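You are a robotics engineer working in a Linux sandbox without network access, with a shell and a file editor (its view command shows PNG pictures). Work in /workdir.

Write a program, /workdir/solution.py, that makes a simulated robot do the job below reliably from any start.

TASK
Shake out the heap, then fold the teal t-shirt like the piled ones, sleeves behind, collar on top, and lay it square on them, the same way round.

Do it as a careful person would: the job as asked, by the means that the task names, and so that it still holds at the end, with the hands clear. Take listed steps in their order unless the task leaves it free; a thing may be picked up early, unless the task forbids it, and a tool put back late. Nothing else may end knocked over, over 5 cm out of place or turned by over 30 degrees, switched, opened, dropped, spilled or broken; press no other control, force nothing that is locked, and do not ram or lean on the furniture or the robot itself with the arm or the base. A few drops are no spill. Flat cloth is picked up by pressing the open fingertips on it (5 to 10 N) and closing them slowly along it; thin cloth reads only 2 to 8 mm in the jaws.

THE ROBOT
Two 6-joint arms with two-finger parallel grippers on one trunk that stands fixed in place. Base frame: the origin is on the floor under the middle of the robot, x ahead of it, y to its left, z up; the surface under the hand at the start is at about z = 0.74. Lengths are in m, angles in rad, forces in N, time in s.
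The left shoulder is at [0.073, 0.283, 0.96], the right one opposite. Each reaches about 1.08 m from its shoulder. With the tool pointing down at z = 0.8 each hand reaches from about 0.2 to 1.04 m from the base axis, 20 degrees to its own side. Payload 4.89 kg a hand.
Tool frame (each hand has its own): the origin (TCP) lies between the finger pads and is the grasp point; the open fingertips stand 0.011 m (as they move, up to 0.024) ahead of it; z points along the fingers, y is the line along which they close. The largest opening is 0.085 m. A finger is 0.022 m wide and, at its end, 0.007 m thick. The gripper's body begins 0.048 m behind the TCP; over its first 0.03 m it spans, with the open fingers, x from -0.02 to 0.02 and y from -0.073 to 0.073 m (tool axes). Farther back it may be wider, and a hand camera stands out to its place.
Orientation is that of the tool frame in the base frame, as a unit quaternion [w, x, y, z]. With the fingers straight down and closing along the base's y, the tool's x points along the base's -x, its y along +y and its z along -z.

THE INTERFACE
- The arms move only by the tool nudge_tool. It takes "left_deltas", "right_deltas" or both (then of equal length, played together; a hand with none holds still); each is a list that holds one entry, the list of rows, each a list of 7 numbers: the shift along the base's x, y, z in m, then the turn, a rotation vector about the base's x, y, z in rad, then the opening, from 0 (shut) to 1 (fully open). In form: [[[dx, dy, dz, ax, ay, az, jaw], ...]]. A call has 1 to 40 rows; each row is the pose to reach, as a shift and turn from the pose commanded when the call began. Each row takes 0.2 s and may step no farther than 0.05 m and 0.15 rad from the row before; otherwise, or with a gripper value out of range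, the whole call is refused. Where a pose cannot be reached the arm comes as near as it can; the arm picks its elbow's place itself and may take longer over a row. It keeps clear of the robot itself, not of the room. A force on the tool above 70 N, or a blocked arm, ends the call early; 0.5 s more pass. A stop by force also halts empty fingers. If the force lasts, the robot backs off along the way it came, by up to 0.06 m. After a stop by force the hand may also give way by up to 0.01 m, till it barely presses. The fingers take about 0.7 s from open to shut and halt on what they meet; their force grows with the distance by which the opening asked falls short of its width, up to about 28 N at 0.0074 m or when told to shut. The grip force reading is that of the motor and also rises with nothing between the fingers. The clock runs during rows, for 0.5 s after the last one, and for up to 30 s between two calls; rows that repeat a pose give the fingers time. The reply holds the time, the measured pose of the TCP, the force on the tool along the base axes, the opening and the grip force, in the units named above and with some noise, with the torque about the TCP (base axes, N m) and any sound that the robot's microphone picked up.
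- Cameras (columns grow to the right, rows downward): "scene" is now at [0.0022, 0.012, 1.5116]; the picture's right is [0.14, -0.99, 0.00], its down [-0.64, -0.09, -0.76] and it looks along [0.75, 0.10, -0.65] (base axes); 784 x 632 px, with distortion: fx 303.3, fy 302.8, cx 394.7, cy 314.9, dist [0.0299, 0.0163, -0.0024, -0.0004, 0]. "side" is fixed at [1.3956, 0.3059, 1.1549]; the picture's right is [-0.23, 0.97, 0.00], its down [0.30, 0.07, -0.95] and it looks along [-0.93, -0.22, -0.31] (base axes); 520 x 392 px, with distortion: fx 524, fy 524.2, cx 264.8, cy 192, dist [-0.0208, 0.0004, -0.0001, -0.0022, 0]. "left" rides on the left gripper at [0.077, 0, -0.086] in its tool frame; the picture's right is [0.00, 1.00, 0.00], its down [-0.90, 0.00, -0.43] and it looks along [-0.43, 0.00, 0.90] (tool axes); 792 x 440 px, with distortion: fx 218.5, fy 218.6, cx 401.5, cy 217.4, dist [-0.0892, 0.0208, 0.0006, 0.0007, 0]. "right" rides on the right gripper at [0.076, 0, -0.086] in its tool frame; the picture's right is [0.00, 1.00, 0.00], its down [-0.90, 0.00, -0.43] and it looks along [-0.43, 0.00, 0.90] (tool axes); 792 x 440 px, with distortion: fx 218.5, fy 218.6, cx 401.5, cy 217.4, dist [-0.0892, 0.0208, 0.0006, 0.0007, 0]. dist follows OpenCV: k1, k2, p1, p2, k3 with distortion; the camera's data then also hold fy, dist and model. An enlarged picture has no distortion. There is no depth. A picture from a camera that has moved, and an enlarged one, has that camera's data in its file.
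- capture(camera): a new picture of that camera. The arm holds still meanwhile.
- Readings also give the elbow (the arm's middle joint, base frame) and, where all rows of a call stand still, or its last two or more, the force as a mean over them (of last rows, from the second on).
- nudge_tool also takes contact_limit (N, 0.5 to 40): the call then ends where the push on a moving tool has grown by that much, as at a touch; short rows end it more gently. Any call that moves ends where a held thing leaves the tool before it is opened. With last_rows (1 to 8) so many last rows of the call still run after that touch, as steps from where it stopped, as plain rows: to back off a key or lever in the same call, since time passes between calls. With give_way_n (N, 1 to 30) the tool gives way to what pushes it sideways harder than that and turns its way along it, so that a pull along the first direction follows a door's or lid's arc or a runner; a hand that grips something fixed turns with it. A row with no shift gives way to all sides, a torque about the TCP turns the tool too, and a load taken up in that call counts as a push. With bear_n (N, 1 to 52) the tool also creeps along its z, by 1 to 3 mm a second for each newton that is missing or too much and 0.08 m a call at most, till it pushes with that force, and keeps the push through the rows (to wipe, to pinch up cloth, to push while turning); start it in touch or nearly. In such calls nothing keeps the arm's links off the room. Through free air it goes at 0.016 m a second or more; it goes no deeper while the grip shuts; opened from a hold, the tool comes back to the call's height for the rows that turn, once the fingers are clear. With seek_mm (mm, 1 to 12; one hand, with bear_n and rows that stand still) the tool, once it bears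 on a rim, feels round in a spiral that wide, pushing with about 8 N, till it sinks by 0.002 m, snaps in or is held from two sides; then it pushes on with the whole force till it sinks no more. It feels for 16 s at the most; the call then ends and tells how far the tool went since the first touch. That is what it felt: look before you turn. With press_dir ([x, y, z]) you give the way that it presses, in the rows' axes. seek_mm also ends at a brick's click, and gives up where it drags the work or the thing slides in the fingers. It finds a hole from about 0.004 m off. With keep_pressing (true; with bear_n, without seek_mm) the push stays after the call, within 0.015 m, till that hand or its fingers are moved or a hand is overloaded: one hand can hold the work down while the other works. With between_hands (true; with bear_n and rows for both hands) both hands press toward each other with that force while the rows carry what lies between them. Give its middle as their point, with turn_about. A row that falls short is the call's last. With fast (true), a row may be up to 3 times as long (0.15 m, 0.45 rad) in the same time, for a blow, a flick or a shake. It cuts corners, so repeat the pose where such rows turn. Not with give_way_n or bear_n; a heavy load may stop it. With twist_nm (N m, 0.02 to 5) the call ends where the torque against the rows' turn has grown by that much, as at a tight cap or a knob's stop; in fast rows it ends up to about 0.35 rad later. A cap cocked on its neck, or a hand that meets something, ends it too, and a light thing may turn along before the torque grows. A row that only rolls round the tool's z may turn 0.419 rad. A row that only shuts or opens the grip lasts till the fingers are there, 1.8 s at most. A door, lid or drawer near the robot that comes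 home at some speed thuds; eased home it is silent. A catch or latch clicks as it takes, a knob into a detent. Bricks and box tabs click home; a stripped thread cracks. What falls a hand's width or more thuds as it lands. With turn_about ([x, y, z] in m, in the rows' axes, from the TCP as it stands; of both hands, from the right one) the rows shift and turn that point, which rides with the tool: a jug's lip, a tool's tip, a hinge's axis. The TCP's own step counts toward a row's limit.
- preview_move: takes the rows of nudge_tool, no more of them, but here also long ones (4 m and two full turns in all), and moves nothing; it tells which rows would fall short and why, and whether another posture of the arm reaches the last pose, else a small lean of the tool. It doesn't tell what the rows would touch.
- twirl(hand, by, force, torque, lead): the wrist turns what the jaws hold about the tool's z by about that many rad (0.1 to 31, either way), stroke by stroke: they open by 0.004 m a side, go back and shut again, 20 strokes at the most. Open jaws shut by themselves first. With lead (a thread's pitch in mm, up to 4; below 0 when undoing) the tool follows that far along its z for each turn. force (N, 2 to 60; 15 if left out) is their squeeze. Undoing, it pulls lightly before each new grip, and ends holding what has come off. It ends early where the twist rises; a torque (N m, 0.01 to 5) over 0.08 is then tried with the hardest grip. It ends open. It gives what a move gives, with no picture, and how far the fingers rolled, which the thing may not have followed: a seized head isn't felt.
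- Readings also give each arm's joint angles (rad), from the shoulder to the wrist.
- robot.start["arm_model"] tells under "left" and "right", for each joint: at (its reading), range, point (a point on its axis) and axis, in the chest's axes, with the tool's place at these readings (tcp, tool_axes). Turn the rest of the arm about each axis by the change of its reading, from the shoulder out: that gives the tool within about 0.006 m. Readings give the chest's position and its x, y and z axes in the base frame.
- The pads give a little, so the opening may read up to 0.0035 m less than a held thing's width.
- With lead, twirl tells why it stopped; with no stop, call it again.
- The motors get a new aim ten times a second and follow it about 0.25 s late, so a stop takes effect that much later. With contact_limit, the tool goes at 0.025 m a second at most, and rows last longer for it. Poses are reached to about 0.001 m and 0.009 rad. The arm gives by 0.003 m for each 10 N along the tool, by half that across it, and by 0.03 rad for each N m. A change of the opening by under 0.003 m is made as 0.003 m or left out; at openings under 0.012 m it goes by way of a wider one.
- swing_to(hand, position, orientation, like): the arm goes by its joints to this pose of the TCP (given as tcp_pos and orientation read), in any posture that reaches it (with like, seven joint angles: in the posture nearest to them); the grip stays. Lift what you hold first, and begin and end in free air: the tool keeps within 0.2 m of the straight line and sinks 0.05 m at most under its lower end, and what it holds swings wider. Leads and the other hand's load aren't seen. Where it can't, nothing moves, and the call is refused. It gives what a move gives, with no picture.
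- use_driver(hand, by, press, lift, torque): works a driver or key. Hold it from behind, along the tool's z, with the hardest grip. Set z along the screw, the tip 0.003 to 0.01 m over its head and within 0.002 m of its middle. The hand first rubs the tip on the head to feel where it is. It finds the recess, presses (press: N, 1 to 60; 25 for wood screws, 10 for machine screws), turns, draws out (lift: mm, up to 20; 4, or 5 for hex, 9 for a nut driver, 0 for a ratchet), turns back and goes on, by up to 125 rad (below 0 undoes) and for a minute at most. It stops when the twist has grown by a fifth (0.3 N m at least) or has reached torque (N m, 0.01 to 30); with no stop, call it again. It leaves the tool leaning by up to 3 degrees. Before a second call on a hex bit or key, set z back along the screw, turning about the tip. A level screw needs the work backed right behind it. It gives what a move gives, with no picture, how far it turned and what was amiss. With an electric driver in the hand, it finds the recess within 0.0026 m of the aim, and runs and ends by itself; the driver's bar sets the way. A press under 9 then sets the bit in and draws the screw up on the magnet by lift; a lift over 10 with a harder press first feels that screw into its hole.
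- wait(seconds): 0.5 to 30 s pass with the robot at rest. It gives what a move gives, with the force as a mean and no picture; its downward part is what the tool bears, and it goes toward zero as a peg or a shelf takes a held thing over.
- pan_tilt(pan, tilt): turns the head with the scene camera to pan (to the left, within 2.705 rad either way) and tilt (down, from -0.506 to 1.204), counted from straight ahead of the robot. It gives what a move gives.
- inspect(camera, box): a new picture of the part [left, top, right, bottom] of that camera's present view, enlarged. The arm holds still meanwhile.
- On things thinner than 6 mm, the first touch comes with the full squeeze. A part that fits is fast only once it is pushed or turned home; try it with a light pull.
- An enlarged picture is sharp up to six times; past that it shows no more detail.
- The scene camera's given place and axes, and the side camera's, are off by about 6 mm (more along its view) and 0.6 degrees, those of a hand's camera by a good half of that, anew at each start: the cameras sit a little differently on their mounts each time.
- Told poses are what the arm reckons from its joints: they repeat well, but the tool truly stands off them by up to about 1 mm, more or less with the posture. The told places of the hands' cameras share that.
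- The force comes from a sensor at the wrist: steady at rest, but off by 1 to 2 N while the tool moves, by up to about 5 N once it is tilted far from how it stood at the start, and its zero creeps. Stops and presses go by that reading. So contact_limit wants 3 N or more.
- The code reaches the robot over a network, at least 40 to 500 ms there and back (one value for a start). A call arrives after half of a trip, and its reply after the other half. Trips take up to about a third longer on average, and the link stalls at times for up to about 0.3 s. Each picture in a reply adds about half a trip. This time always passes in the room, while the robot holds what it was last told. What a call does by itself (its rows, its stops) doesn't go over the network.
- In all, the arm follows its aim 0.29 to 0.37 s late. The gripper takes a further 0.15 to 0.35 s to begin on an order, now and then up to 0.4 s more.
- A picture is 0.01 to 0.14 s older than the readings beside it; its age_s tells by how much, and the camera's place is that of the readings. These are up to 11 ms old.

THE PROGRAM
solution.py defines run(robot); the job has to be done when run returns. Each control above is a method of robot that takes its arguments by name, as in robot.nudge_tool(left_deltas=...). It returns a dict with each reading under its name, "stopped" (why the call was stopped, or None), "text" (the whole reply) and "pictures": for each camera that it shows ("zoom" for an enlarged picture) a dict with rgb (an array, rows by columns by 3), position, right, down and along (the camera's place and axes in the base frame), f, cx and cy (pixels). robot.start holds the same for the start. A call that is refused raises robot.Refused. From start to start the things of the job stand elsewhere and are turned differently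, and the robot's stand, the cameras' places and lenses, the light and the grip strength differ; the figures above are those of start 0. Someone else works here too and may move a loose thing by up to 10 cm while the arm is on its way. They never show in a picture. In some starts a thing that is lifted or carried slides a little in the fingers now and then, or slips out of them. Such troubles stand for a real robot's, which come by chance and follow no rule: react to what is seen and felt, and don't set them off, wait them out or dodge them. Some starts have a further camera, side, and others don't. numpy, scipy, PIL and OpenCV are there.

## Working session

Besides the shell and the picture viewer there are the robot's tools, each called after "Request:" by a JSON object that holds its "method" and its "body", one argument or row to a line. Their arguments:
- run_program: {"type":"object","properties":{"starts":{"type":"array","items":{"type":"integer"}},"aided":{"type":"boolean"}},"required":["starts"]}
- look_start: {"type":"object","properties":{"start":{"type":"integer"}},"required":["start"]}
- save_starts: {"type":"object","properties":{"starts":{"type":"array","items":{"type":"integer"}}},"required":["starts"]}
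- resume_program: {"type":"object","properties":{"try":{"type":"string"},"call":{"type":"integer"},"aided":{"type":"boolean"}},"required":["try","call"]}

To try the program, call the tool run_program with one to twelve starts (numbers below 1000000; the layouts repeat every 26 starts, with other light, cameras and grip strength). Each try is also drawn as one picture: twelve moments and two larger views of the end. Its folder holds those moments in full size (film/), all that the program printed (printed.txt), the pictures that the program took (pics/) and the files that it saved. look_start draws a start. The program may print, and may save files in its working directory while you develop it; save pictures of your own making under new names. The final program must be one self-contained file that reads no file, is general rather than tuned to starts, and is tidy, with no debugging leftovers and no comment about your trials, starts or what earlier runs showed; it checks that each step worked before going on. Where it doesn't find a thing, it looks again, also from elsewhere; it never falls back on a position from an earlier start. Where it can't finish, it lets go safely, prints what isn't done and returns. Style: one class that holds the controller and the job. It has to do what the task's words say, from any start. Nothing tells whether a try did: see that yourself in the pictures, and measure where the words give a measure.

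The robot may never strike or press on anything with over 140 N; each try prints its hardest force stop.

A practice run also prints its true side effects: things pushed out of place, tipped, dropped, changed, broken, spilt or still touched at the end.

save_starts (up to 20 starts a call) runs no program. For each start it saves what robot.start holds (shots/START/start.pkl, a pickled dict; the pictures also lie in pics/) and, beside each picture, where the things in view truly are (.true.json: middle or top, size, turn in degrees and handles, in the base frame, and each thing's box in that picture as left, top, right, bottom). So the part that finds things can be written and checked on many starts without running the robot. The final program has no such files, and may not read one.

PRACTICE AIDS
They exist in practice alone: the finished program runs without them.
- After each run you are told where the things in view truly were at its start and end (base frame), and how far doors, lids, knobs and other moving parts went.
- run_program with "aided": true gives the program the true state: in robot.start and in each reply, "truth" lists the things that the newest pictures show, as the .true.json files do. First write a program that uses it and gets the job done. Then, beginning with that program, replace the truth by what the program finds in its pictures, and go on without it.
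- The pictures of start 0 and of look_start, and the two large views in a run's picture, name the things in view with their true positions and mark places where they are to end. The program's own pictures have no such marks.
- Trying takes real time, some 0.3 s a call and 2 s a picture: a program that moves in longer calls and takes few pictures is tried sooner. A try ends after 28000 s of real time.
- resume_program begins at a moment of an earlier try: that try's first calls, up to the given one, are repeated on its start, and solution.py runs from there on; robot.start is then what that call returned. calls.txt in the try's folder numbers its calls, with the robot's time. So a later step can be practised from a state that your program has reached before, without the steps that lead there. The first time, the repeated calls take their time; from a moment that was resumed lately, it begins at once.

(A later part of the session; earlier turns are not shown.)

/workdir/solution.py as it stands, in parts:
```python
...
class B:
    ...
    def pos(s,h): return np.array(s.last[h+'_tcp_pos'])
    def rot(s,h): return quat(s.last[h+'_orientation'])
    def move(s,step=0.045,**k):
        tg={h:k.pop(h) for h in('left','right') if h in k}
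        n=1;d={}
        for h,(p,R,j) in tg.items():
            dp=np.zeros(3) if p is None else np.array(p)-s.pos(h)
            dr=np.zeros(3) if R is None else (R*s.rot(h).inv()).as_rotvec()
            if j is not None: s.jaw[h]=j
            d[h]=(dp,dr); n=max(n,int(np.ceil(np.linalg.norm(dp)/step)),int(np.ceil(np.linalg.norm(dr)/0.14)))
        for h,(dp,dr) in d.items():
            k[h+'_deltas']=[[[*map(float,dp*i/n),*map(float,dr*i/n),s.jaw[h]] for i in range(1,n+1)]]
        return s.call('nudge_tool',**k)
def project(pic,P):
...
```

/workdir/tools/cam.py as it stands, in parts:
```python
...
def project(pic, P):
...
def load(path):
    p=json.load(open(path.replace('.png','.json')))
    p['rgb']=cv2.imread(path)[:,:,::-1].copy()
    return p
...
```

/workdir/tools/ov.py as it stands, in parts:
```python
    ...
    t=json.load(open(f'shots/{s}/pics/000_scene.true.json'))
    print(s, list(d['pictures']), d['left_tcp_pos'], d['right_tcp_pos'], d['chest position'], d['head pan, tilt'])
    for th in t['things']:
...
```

View /workdir/runs/003_start2/film.png

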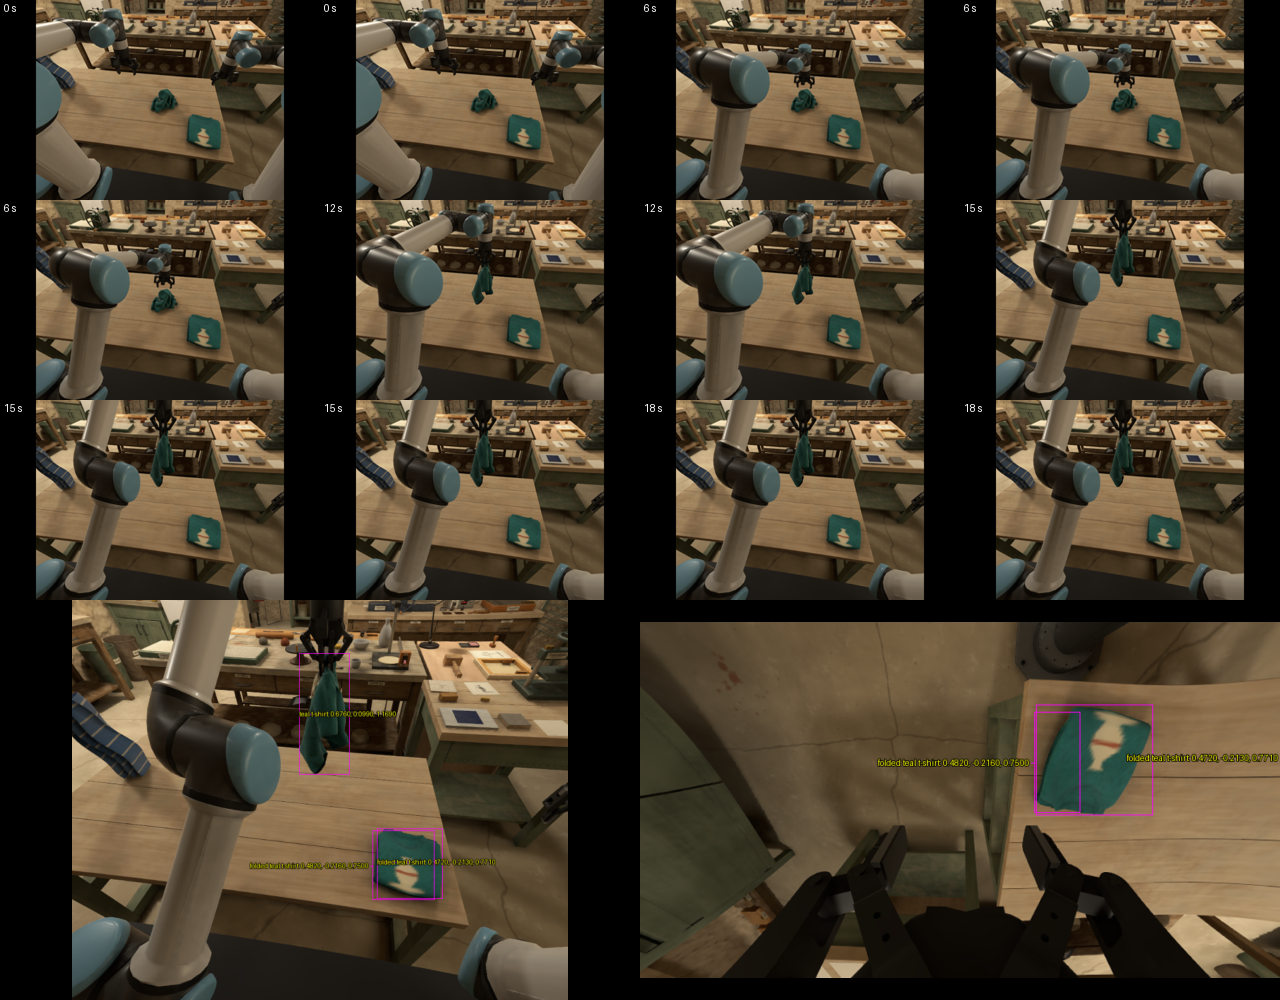

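```bash
cd /workdir; python3 - <<'E'
import cv2,numpy as np
r='runs/003_start19/pics/'
a=[cv2.imread(r+n) for n in('001_zoom.png','002_zoom.png','004_right.png','005_left.png','013_scene.png','014_side.png')]
print([x.shape for x in a])
W=800
def pad(x,H): 
    o=np.zeros((H,W,3),np.uint8); o[:x.shape[0],:x.shape[1]]=x[:H,:W]; return o
cv2.imwrite('view/a.png',np.vstack([np.hstack([pad(a[0],640),pad(a[1],640)]),np.hstack([pad(a[2],440),pad(a[3],440)]),np.hstack([pad(a[4],640),pad(a[5],640)])]))
E
cat runs/003_start19/pics/001_zoom.json
```

```text
[(636, 784, 3), (636, 784, 3), (440, 792, 3), (440, 792, 3), (632, 784, 3), (392, 520, 3)]
{"position": [0.0033, 0.0167, 1.5154], "right": [0.1841, -0.9829, 0.0], "down": [-0.6078, -0.1138, -0.7859], "along": [0.7724, 0.1447, -0.6184], "f": 2026.8, "cx": 138.5, "cy": 103.8, "age_s": 0.028}
```

View /workdir/view/a.png

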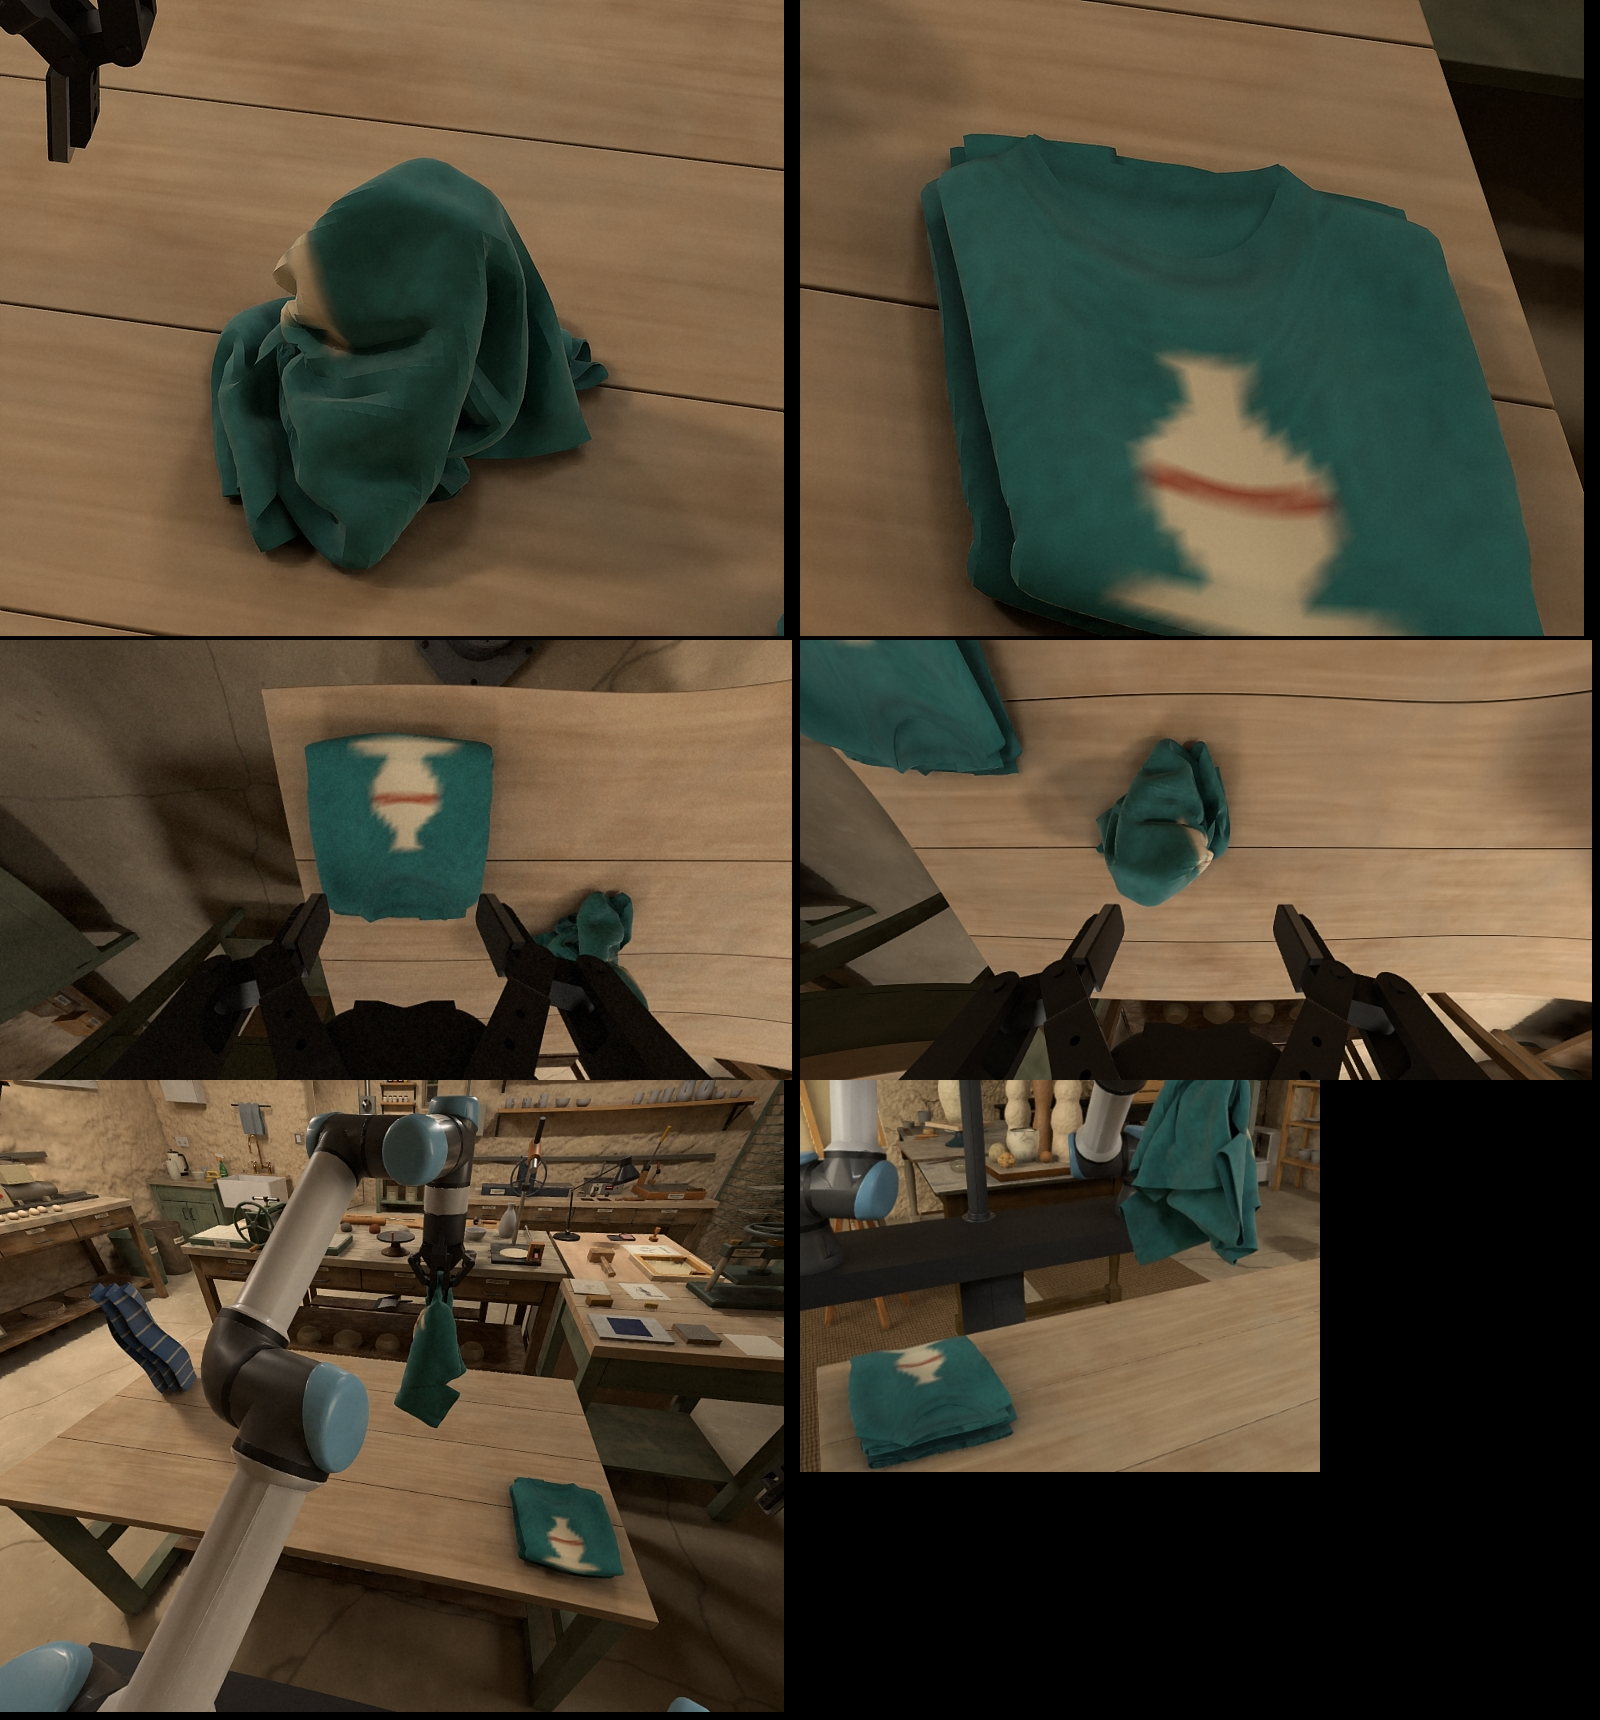

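```bash
cd /workdir; cat > tools/col.py <<'E'
import sys; sys.path.insert(0,'tools')
from cam import *
# colour statistics of cloth, print, wood in every camera
for s in range(0,26,1):
    d=pickle.load(open(f'shots/{s}/start.pkl','rb'))
    t=json.load(open(f'shots/{s}/pics/000_scene.true.json'))['things']
    p=t[1]; c=np.array(p['centre']); c[2]=0.781; a=np.radians(p['yaw']); ex=np.array([np.cos(a),np.sin(a),0]); ey=np.array([-np.sin(a),np.cos(a),0])
    out=[]
    for cam in('scene','right'):
        pic=d['pictures'][cam]; hsv=cv2.cvtColor(cv2.blur(pic['rgb'],(3,3)),cv2.COLOR_RGB2HSV_FULL)
        for n,P in(('teal',c+0.07*ex),('print',c-0.075*ey),('wood',c-0.22*ex-[0,0,0.04])):
            u,v=project(pic,P).astype(int)
            if 0<=v<hsv.shape[0] and 0<=u<hsv.shape[1]: out.append(f'{n} {int(hsv[v,u,0])*360//256:3d} {hsv[v,u,1]:3d} {hsv[v,u,2]:3d}')
    print(s,d['pictures']['scene']['position'],d['pictures']['scene']['f'],d['pictures']['right']['f'],d['pictures']['right']['rgb'].shape[:2],' | '.join(out))
E
python3 tools/col.py
```

```text
0 [0.0022 0.012  1.5116] 303.3 218.5 (440, 792) teal 165 126  77 | print  35  92 174 | wood  29 128 120 | teal 165 133  90 | print  36  89 203 | wood  30 130 124
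1 [-0.0069  0.0141  1.497 ] 329.4 218.5 (440, 792) teal 170 130  86 | print  36  83 185 | wood  30 108 144 | teal 170 137  78 | print  36  87 179 | wood  30 112 143
2 [-0.002   0.0118  1.5039] 391.8 218.5 (440, 792) teal 164 139  81 | print  37  95 172 | wood  30 129 117 | wood  33 127 104
3 [-6.0000e-04  2.9000e-03  1.5049e+00] 297.0 218.5 (440, 792) teal 163 132  79 | print  37  99 194 | wood  32 124 150 | teal 165 145  74 | wood  30 126 134
4 [8.0000e-04 1.0600e-02 1.5085e+00] 288.4 218.5 (440, 792) teal 154 114  96 | print  33 106 230 | wood  29 134 158 | teal 164 134  84 | print  32  99 223 | wood  29 125 159
5 [-0.0127  0.0411  1.5024] 286.0 218.5 (440, 792) teal 165 133  86 | print  35  93 198 | wood  32 117 148 | teal 161 143  84 | print  36  96 194 | wood  32 120 144
6 [3.0000e-04 1.4900e-02 1.5086e+00] 383.7 218.5 (440, 792) teal 165 129  83 | print  35  94 193 | wood  29 115 138 | teal 164 136  71 | print  35  98 175 | wood  30 120 130
7 [-0.0022  0.0034  1.5023] 350.0 218.5 (440, 792) teal 163 124  80 | print  35  97 182 | wood  30 117 142 | teal 165 137  82 | print  37  96 178 | wood  30 117 133
8 [ 3.0000e-04 -6.9000e-03  1.5068e+00] 291.2 218.5 (440, 792) teal 163 117  85 | print  35  96 181 | wood  32 117 144 | teal 164 142  77 | print  37  93 167 | wood  32 119 126
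9 [ 0.0054 -0.0152  1.52  ] 302.1 218.5 (440, 792) teal 163 115  82 | print  32  94 206 | wood  29 123 149 | teal 164 122  92 | print  33  93 230 | wood  30 117 159
10 [-0.0032  0.0084  1.5013] 341.3 218.5 (440, 792) teal 167 130  86 | print  32  96 184 | wood 157 129  69 | teal 170 138  89 | print  39  78 199 | wood 163 106  58
11 [-3.0000e-04  2.0700e-02  1.5099e+00] 398.0 218.5 (440, 792) teal 164 131  84 | print  35  95 185 | wood  29 119 133 | teal 165 138  85 | print  37  89 194 | wood  30 126 140
12 [-0.0021  0.0032  1.5025] 382.4 218.5 (440, 792) teal 164 128  80 | print  37  95 174 | wood  32 117 144 | teal 165 133  88 | wood  29 122 151
13 [-1.1000e-03  7.6000e-03  1.5045e+00] 321.3 218.5 (440, 792) teal 165 132  79 | print  35  89 191 | wood  32 118 143 | teal 165 133 111 | print  43  79 255 | wood  32 115 195
14 [-0.0016 -0.0093  1.5041] 398.1 218.5 (440, 792) teal 163 126  83 | print  35  98 192 | wood  29 125 147 | teal 165 138  87 | print  37  88 200 | wood  32 115 153
15 [-5.0000e-04  1.0000e-04  1.5049e+00] 330.7 218.5 (440, 792) teal 165 130 100 | print  42  83 217 | wood  35 105 167 | teal 163 143  84 | print  39  97 199 | wood  33 118 147
16 [9.0000e-04 3.8000e-03 1.5077e+00] 324.8 218.5 (440, 792) teal 161 124  74 | print  36 102 177 | wood  30 122 136 | teal 163 139  79 | print  36 103 199 | wood  32 118 160
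17 [-0.0086  0.0228  1.4974] 333.6 218.5 (440, 792) teal 161 127  76 | print  35 100 171 | wood  29 127 137 | teal 165 133  65 | print  37  90 150 | wood  30 122 119
18 [0.0071 0.0094 1.5224] 330.0 218.5 (440, 792) teal 172 130  96 | print  39  67 207 | wood  33  99 144 | teal 161 132  85 | print  32 102 223 | wood  29 134 156
19 [0.0033 0.0167 1.5154] 361.0 218.5 (440, 792) teal 167 139  68 | print  33  93 168 | wood  29 120 132 | teal 170 142  77 | print  33  86 183 | wood  30 108 147
20 [ 0.0076 -0.0079  1.5237] 292.0 218.5 (440, 792) teal 164 136  75 | print  39  88 163 | wood  30 119 131 | teal 161 137  82 | print  35 100 192 | wood  29 131 152
21 [-7.0000e-04  1.0400e-02  1.5058e+00] 317.7 218.5 (440, 792) teal 163 142  70 | print  36 101 159 | wood  32 132 120 | teal 167 149  72 | print  40  90 167 | wood  32 120 132
22 [-0.004   0.0215  1.5037] 352.8 218.5 (440, 792) teal 161 127  86 | print  42  83 176 | wood  33 123 156 | teal 167 137  91 | print  36  87 238 | wood  32 121 169
23 [-0.0084 -0.0478  1.5162] 313.0 218.5 (440, 792) teal 168 139  88 | print  36  92 209 | wood  30 106 142 | teal 165 120  83 | print  33  93 197 | wood  29 116 141
24 [-0.0045  0.0111  1.4999] 363.3 218.5 (440, 792) teal 170 139  77 | print  39  80 179 | wood  33 115 120 | teal 170 137  93 | print  35  82 223 | wood  30 114 145
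25 [ 0.0038 -0.0187  1.5177] 279.0 218.5 (440, 792) teal 171 126 111 | print  28  89 230 | wood  32  93 191 | teal 175 144  92 | print  36  70 210 | wood  32  95 155
```

```bash
mkdir -p /workdir/dev; cd /workdir; cat > dev/base.py <<'E'
import cv2
import numpy as np
from scipy import ndimage
from scipy.spatial.transform import Rotation

HANDS = ("left", "right")
OTHER = {"left": "right", "right": "left"}
UP = np.array([0.0, 0.0, 1.0])
DOWN = Rotation.from_quat([0, 1, 0, 0])
CELL = 0.0025
ORIGIN = np.array([0.1, -1.1])
GRID = (540, 900)


def unit(v):
    v = np.asarray(v, float)
    return v / max(np.linalg.norm(v), 1e-9)


def heading(a):
    return np.array([np.cos(a), np.sin(a)])


def angle_of(v):
    return np.arctan2(v[1], v[0])


def across(v):
    return np.array([-v[1], v[0]])


def wrap(a, period=2 * np.pi):
    return (a + period / 2) % period - period / 2


class Base:
    """A pose is [x, y, z, yaw, lean x, lean y, jaw]."""

    def __init__(self, robot):
        self.robot = robot
        self.state = robot.start
        self.table_z = 0.74
        self.jaw = {h: 1.0 for h in HANDS}
        self.arms = {h: self.read_arm(h) for h in HANDS}
        self.cells = np.stack(np.meshgrid(*map(np.arange, GRID), indexing="ij"), -1) * CELL + ORIGIN

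    # ------------------------------------------------------------------ arms

    def read_arm(self, hand):
        model = self.state["arm_model"][hand]
        point = np.array(model["point"])
        normal = np.array(model["axis"][1])

        def span(a, b):
            d = point[b] - point[a]
            return np.linalg.norm(d - normal * (d @ normal))

        return dict(base=point[0] + self.state["chest position"], upper=span(1, 3), fore=span(3, 4),
                    offset=(point[5] - point[0]) @ normal, wrist=np.linalg.norm(point[6] - point[5]),
                    tool=np.linalg.norm(model["tcp"] - point[6]) + 0.1)

    @staticmethod
    def rotation(pose):
        return Rotation.from_rotvec([pose[5], -pose[4], 0]) * Rotation.from_rotvec([0, 0, pose[3]]) * DOWN

    def bearing(self, hand, xy):
        """The direction in which the arm points when its hand is over xy."""
        arm = self.arms[hand]
        d = np.asarray(xy)[:2] - arm["base"][:2]
        return angle_of(d) - np.arcsin(np.clip(arm["offset"] / max(np.hypot(*d), 1e-6), -1, 1))

    def pose(self, hand):
        w, x, y, z = self.state[hand + "_orientation"]
        turn = Rotation.from_quat([x, y, z, w])
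        axis = turn.apply(UP)
        lean = unit(axis[:2]) * np.arccos(np.clip(-axis[2], -1, 1))
        yaw = (Rotation.from_rotvec([lean[1], -lean[0], 0]).inv() * turn * DOWN.inv()).as_rotvec()[2]
        position = np.array(self.state[hand + "_tcp_pos"])
        ahead = self.bearing(hand, position - axis * self.arms[hand]["tool"])
        return np.array([*position, ahead + wrap(yaw - ahead), *lean, self.jaw[hand]])

    def solve(self, hand, pose):
        """The arm's reach to spare at a pose (m, below 0 if out of reach) and balls that fill its links."""
        arm = self.arms[hand]
        tx, ty, tz = self.rotation(pose).as_matrix().T
        tcp, base = pose[:3], arm["base"]
        flange = tcp - arm["tool"] * tz
        radial = np.append(heading(self.bearing(hand, flange)), 0)
        normal = np.array([-radial[1], radial[0], 0])
        side = normal * arm["offset"]
        link = unit(np.cross(tz, normal))
        wrist = flange - arm["wrist"] * link - side
        out, high = (wrist - base) @ radial, (wrist - base)[2]
        length = np.hypot(out, high)
        upper, fore = arm["upper"], arm["fore"]
        rise = np.arctan2(high, out) + np.arccos(np.clip((upper ** 2 + length ** 2 - fore ** 2) / (2 * upper * length), -1, 1))
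        elbow = base + upper * (np.cos(rise) * radial + np.sin(rise) * UP)
        roll = np.arctan2(np.cross(link, tx) @ tz, -link @ tx)
        spare = min(upper + fore - 0.012 - length, out - 0.12, 0.92 - abs(tz @ normal), 2.98 - abs(roll))
        spread = (0.03 + 0.025 * pose[6]) * ty
        tips = (0.004 + 0.0425 * pose[6]) * ty
        links = [(base + side, elbow + side, 0.062), (elbow + side, elbow, 0.068), (elbow, wrist, 0.052),
                 (wrist - 0.1 * side, wrist + side, 0.05), (wrist + side - 0.02 * link, flange, 0.05),
                 (flange - 0.015 * tz, tcp - 0.11 * tz, 0.046), (tcp - 0.08 * tz, tcp + 0.077 * tx - 0.086 * tz, 0.025)]
        for sign in (1, -1):
            links += [(tcp - 0.1 * tz + 0.4 * sign * spread, tcp - 0.05 * tz + sign * spread, 0.024),
                      (tcp - 0.04 * tz + sign * tips, tcp + 0.005 * tz + sign * tips, 0.014)]
        share = np.linspace(0, 1, 8)[:, None]
        balls = np.vstack([np.c_[a + share * (b - a), np.full(8, r)] for a, b, r in links])
        return spare, balls

    def clearance(self, left, right):
        a, b = self.solve("left", left)[1], self.solve("right", right)[1]
        return (np.linalg.norm(a[:, None, :3] - b[None, :, :3], axis=-1) - a[:, None, 3] - b[None, :, 3]).min()

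    # ---------------------------------------------------------------- motion

    def call(self, name, **arguments):
        reply = getattr(self.robot, name)(**arguments)
        if "left_tcp_pos" in reply:
            self.state = reply
        return reply

    def play(self, paths, **options):
        """Sends each hand along its list of poses, one row a pose."""
        count = max(map(len, paths.values()))
        for first in range(0, count, 40):
            for hand, path in paths.items():
                start = self.pose(hand)
                rows, before = [], np.zeros(3)
                for k in range(first, min(count, first + 40)):
                    pose = path[min(k, len(path) - 1)]
                    turn = (self.rotation(pose) * self.rotation(start).inv()).as_rotvec()
                    before = min((turn, turn - 2 * np.pi * unit(turn)), key=lambda t: np.linalg.norm(t - before))
                    rows.append([*map(float, pose[:3] - start[:3]), *map(float, before), float(np.clip(pose[6], 0, 1))])
                options[hand + "_deltas"] = [rows]
                self.jaw[hand] = rows[-1][6]
            reply = self.call("nudge_tool", **options)
            if reply["stopped"]:
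                break
        return reply

    def route(self, legs):
        """Turns legs (goals by hand, speed in m/s, least number of rows) into one pose a row for each hand."""
        here = {h: self.pose(h) for h in HANDS if any(h in leg[0] for leg in legs)}
        paths = {h: [] for h in here}
        for goals, speed, *least in legs:
            steps = {h: np.asarray(goals[h]) - here[h] if h in goals else np.zeros(7) for h in here}
            rate = min(0.4, max(0.12, speed * 0.6))
            count = max(max(np.linalg.norm(d[:3]) / (0.2 * speed), np.linalg.norm(d[3:6]) / rate) for d in steps.values())
            count = max(int(np.ceil(count - 1e-6)), 1, *least)
            for h, step in steps.items():
                paths[h] += [here[h] + step * (k + 1) / count for k in range(count)]
                here[h] = here[h] + step
        return paths

    def move(self, *legs, **options):
        if any(leg[1] > 0.24 for leg in legs):
            options["fast"] = True
        return self.play(self.route(legs), **options)

    def aim(self, hand, position, yaw=None, jaw=None, lean=0.0):
        """A pose at this position with the tool as upright as the arm's reach allows."""
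        ahead = self.bearing(hand, position)
        yaw = ahead if yaw is None else ahead + wrap(yaw - ahead)
        outward = unit(np.asarray(position)[:2] - self.arms[hand]["base"][:2])
        for tilt in np.arange(lean, max(lean, 1.3) + 0.01, 0.05):
            pose = np.array([*position, yaw, *(outward * tilt), self.jaw[hand] if jaw is None else jaw])
            if self.solve(hand, pose)[0] > 0.005:
                break
        return pose

    # --------------------------------------------------------------- cameras

    @staticmethod
    def project(picture, points):
        d = points - picture["position"]
        depth = d @ picture["along"]
        safe = np.maximum(depth, 0.005)
        x, y = d @ picture["right"] / safe, d @ picture["down"] / safe
        k1, k2, p1, p2, k3 = picture.get("dist", np.zeros(5))
        r2 = np.minimum(x * x + y * y, 5.0)
        gain = 1 + r2 * (k1 + r2 * (k2 + r2 * k3))
        u = x * gain + 2 * p1 * x * y + p2 * (r2 + 2 * x * x)
        v = y * gain + 2 * p2 * x * y + p1 * (r2 + 2 * y * y)
        return picture["f"] * u + picture["cx"], picture.get("fy", picture["f"]) * v + picture["cy"], depth

    def photo(self, camera):
        return self.with_arms(self.call("capture", camera=camera)["pictures"][camera])

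    def with_arms(self, picture):
        """Adds to a picture the mask of what the arms hide in it."""
        hidden = np.zeros(picture["rgb"].shape[:2], np.uint8)
        rim = np.stack([heading(a) for a in np.linspace(0, 2 * np.pi, 12, endpoint=False)])
        for hand in HANDS:
            for link in self.solve(hand, self.pose(hand))[1].reshape(-1, 8, 4):
                sight = link[:, :3] - picture["position"]
                distance = np.linalg.norm(sight, axis=1)
                if distance.min() < 0.03:
                    continue
                outlines = []
                for ball, ray in zip(link, sight / distance[:, None]):
                    a = unit(np.cross(ray, [0.3, 0.5, 0.8]))
                    u, v, depth = self.project(picture, ball[:3] + 1.15 * ball[3] * (rim[:, :1] * a + rim[:, 1:] * np.cross(ray, a)))
                    outlines.append(np.c_[u, v][depth > 0.006])
                for pair in zip(outlines, outlines[1:]):
                    outline = np.vstack(pair).clip(-3000, 3000).astype(np.int32)
                    if len(outline) > 2:
                        cv2.fillConvexPoly(hidden, cv2.convexHull(outline), 1)
        return dict(picture, hidden=cv2.dilate(hidden, np.ones((7, 7), np.uint8)))

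    def from_above(self, picture, z):
        """The picture laid on the level z: its colours in the map's cells, and which cells it shows."""
        u, v, depth = self.project(picture, np.dstack([self.cells, np.full(GRID, z)]))
        u, v = u.astype(np.float32), v.astype(np.float32)
        colours = cv2.remap(picture["rgb"], u, v, cv2.INTER_LINEAR)
        hidden = cv2.remap(picture["hidden"], u, v, cv2.INTER_NEAREST, borderValue=1)
        return colours, (hidden == 0) & (depth > 0.02)

    @staticmethod
    def is_teal(colours):
        r, g, b = np.moveaxis(cv2.GaussianBlur(colours.astype(np.float32), (0, 0), 0.7), -1, 0)
        return (g > 1.17 * r + 2) & (b > 0.93 * r + 1) & (g > 0.97 * b)

    @staticmethod
    def to_cell(xy):
        return (np.asarray(xy)[..., :2] - ORIGIN) / CELL

    def sample(self, layer, xy):
        i, j = np.moveaxis(np.round(self.to_cell(xy)).astype(int), -1, 0)
        return layer[i.clip(0, GRID[0] - 1), j.clip(0, GRID[1] - 1)]

    def fill(self, polygon):
        mask = np.zeros(GRID, np.uint8)
        cv2.fillPoly(mask, [np.round(self.to_cell(polygon)[:, ::-1] * 8).astype(np.int32)], 1, shift=3)
        return mask > 0

    @staticmethod
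    def blobs(mask, least):
        """The connected parts of a mask with at least this area, the largest first."""
        count, labels, stats, _ = cv2.connectedComponentsWithStats(mask.astype(np.uint8))
        order = sorted(range(1, count), key=lambda k: -stats[k, cv2.CC_STAT_AREA])
        return [labels == k for k in order if stats[k, cv2.CC_STAT_AREA] * CELL ** 2 >= least]

    # ----------------------------------------------------------------- table

    def find_table(self, picture, things):
        """Grows a rectangle from the things on the table out to where the wood ends."""
        colours, seen = self.from_above(picture, self.table_z)
        seen &= ndimage.distance_transform_edt(~things) * CELL > 0.015
        tone = np.log(cv2.GaussianBlur(colours.astype(np.float32), (0, 0), 1.0) + 8)
        gap = ndimage.distance_transform_edt(~things) * CELL
        wood = np.median(tone[seen & (gap < 0.1)], axis=0)
        grey = tone.mean(-1)
        near = cv2.erode((seen & (gap < 0.3)).astype(np.uint8), np.ones((7, 7), np.uint8)) > 0
        near &= np.abs(cv2.blur(grey, (9, 9)) - wood.mean()) < 0.4
        slope = (cv2.Sobel(grey, cv2.CV_32F, 0, 1) + 1j * cv2.Sobel(grey, cv2.CV_32F, 1, 0))[near]
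        turn = np.angle(np.sum(np.minimum(np.abs(slope), 0.5) ** 2 * np.exp(4j * np.angle(slope)))) / 4
        axes = np.array([heading(turn), across(heading(turn))])
        places = self.cells[things] @ axes.T
        middle = places.mean(0)
        limits = np.array([middle - 0.15, middle + 0.15]).T
        for _ in range(3):
            for axis in (0, 1):
                for end, sign in enumerate((-1, 1)):
                    out = middle[axis] + sign * np.arange(0.0, 1.3, 0.005)
                    along = np.linspace(limits[1 - axis, 0] + 0.02, limits[1 - axis, 1] - 0.02, 60)
                    spots = out[:, None, None] * axes[axis] + along[None, :, None] * axes[1 - axis]
                    inside = (self.to_cell(spots) >= 0).all(-1) & (self.to_cell(spots) < GRID).all(-1)
                    known = self.sample(seen, spots) & inside
                    shade = self.sample(tone, spots)
                    tint = np.abs(shade[..., 0] - shade[..., 1] - wood[0] + wood[1])
                    level = shade.mean(-1)
                    dull = (tint > 0.1) | (np.abs(level - wood.mean()) > 0.55)
                    step = np.abs(level[4:] - level[:-4]) > 0.13
                    both = known[4:] & known[:-4]
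                    enough = both.sum(1) >= 8
                    edge = ((step | dull[4:]) & both).sum(1) > 0.6 * both.sum(1)
                    edge = ndimage.minimum_filter1d(edge & enough, 3, origin=-1) | ~inside[4:].any(1)
                    limits[axis, end] = out[np.argmax(edge) + 3] if edge.any() else out[-1]
        self.table_axes, self.table_limits = axes, limits

    def table_margin(self, xy):
        """How far points lie inside the table's edges."""
        local = np.asarray(xy)[..., :2] @ self.table_axes.T
        return np.minimum(local - self.table_limits[:, 0], self.table_limits[:, 1] - local).min(-1)
E
cat > tools/t_table.py <<'E'
import sys,pickle,time,json; sys.path.insert(0,'dev')
from base import *
class R: pass
ims=[]
for s in range(26):
    r=R(); r.start=pickle.load(open(f'shots/{s}/start.pkl','rb'))
    b=Base(r); t=time.time()
    if s==0: print(b.arms, b.pose('left'), b.solve('left',b.pose('left'))[1][15], r.start['left_elbow'])
    pics={c:b.with_arms(r.start['pictures'][c]) for c in('scene','left','right')}
    if s in(0,5):
        out=[]
        for c,p in pics.items():
            im=p['rgb'].copy(); im[p['hidden']>0]=im[p['hidden']>0]//2+np.array([100,0,0],np.uint8); out.append(cv2.resize(im,(600,int(600*im.shape[0]/im.shape[1]))))
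        cv2.imwrite(f'view/hid{s}.png',np.vstack(out)[:,:,::-1])
    col,seen=b.from_above(pics['scene'],0.74)
    teal=b.is_teal(col)&seen
    bl=b.blobs(ndimage.binary_fill_holes(teal),0.01)
    things=np.any(bl[:2],0)
    b.find_table(pics['scene'],things)
    print(s,len(bl),np.degrees(angle_of(b.table_axes[0])).round(1),b.table_limits.round(3).tolist(),np.diff(b.table_limits).ravel().round(2),round(time.time()-t,2))
    m=(b.table_margin(b.cells)>0).astype(np.uint8)
    im=col.copy(); im[~seen]//=3; im[teal]=(0,200,200)
    cv2.drawContours(im,cv2.findContours(m,cv2.RETR_LIST,cv2.CHAIN_APPROX_NONE)[0],-1,(255,0,0),2)
    im=cv2.resize(im[::-1,::-1],None,fx=.4,fy=.4,interpolation=cv2.INTER_AREA); cv2.putText(im,str(s),(5,20),0,.7,(255,255,0),2); ims.append(im)
ims+=[ims[0]*0]*4
cv2.imwrite('view/a.png',np.vstack([np.hstack(ims[i:i+5]) for i in range(0,30,5)])[:,:,::-1])
cv2.imwrite('view/b.png',np.hstack([cv2.imread('view/hid0.png'),cv2.imread('view/hid5.png')]))
E
python3 tools/t_table.py
```

```text
{'left': {'base': array([0.06, 0.42, 0.96]), 'upper': np.float64(0.4250330352687496), 'fore': np.float64(0.3920776558031161), 'offset': np.float64(-0.13397886999999997), 'wrist': np.float64(0.14138108077108483), 'tool': np.float64(0.2420009154900066)}, 'right': {'base': array([ 0.06, -0.42,  0.96]), 'upper': np.float64(0.4249465927707227), 'fore': np.float64(0.3920575530349065), 'offset': np.float64(0.13394014), 'wrist': np.float64(0.1414789737028086), 'tool': np.float64(0.24210003518648404)}} [ 6.76400000e-01  3.45000000e-01  1.00860000e+00  1.99999933e-03
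  3.99999067e-06 -3.99999067e-03  1.00000000e+00] [0.15245443 0.42908836 1.37475615 0.068     ] [0.191, 0.4259, 1.364]
0 3 0.3 [[0.457, 1.262], [-0.323, 1.147]] [0.8  1.47] 0.49
1 2 44.5 [[0.144, 1.749], [-0.983, -0.193]] [1.6  0.79] 0.32
2 3 -0.7 [[0.304, 1.094], [-0.357, 1.138]] [0.79 1.5 ] 0.32
3 4 -3.6 [[0.284, 1.099], [-1.081, 1.169]] [0.82 2.25] 0.31
4 3 -0.4 [[0.412, 1.237], [-0.323, 1.122]] [0.82 1.44] 0.32
5 4 -1.8 [[0.312, 0.342], [0.651, 0.681]] [0.03 0.03] 0.38
6 3 44.9 [[0.265, 1.75], [-0.142, 0.233]] [1.48 0.38] 0.32
7 3 1.2 [[0.363, 1.163], [-0.438, 1.087]] [0.8  1.52] 0.3
8 3 -0.2 [[0.406, 1.206], [-0.491, 1.149]] [0.8  1.64] 0.31
9 2 -2.0 [[0.503, 1.323], [-0.637, 0.943]] [0.82 1.58] 0.31
10 3 1.4 [[0.352, 1.137], [-0.338, 1.137]] [0.78 1.48] 0.25
11 3 44.5 [[0.983, 1.778], [-0.939, -0.104]] [0.8  0.84] 0.31
12 3 1.2 [[0.316, 1.141], [-0.434, 1.141]] [0.82 1.58] 0.3
13 2 0.5 [[0.308, 1.108], [-0.37, 1.145]] [0.8  1.52] 0.31
14 3 0.1 [[0.352, 1.152], [-0.414, 1.146]] [0.8  1.56] 0.32
15 3 0.2 [[0.358, 1.163], [-0.474, 1.146]] [0.8  1.62] 0.3
16 4 0.4 [[0.41, 1.215], [-0.375, 1.145]] [0.8  1.52] 0.31
17 2 43.8 [[0.29, 1.835], [-0.94, -0.135]] [1.55 0.8 ] 0.32
18 2 1.2 [[0.351, 1.161], [-0.443, 0.942]] [0.81 1.39] 0.31
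19 2 0.1 [[0.389, 1.179], [-0.417, 1.148]] [0.79 1.57] 0.3
20 3 1.8 [[0.52, 0.605], [-0.752, -0.542]] [0.09 0.21] 0.29
21 3 2.4 [[0.353, 1.158], [-0.441, 0.989]] [0.8  1.43] 0.3
22 3 0.0 [[0.321, 1.136], [-0.405, 1.145]] [0.82 1.55] 0.29
23 2 -0.1 [[0.269, 1.449], [-0.843, -0.048]] [1.18 0.8 ] 0.3
24 3 0.2 [[0.306, 1.111], [-0.363, 1.147]] [0.8  1.51] 0.29
25 2 0.2 [[0.394, 1.199], [-0.574, 0.976]] [0.8  1.55] 0.26
```

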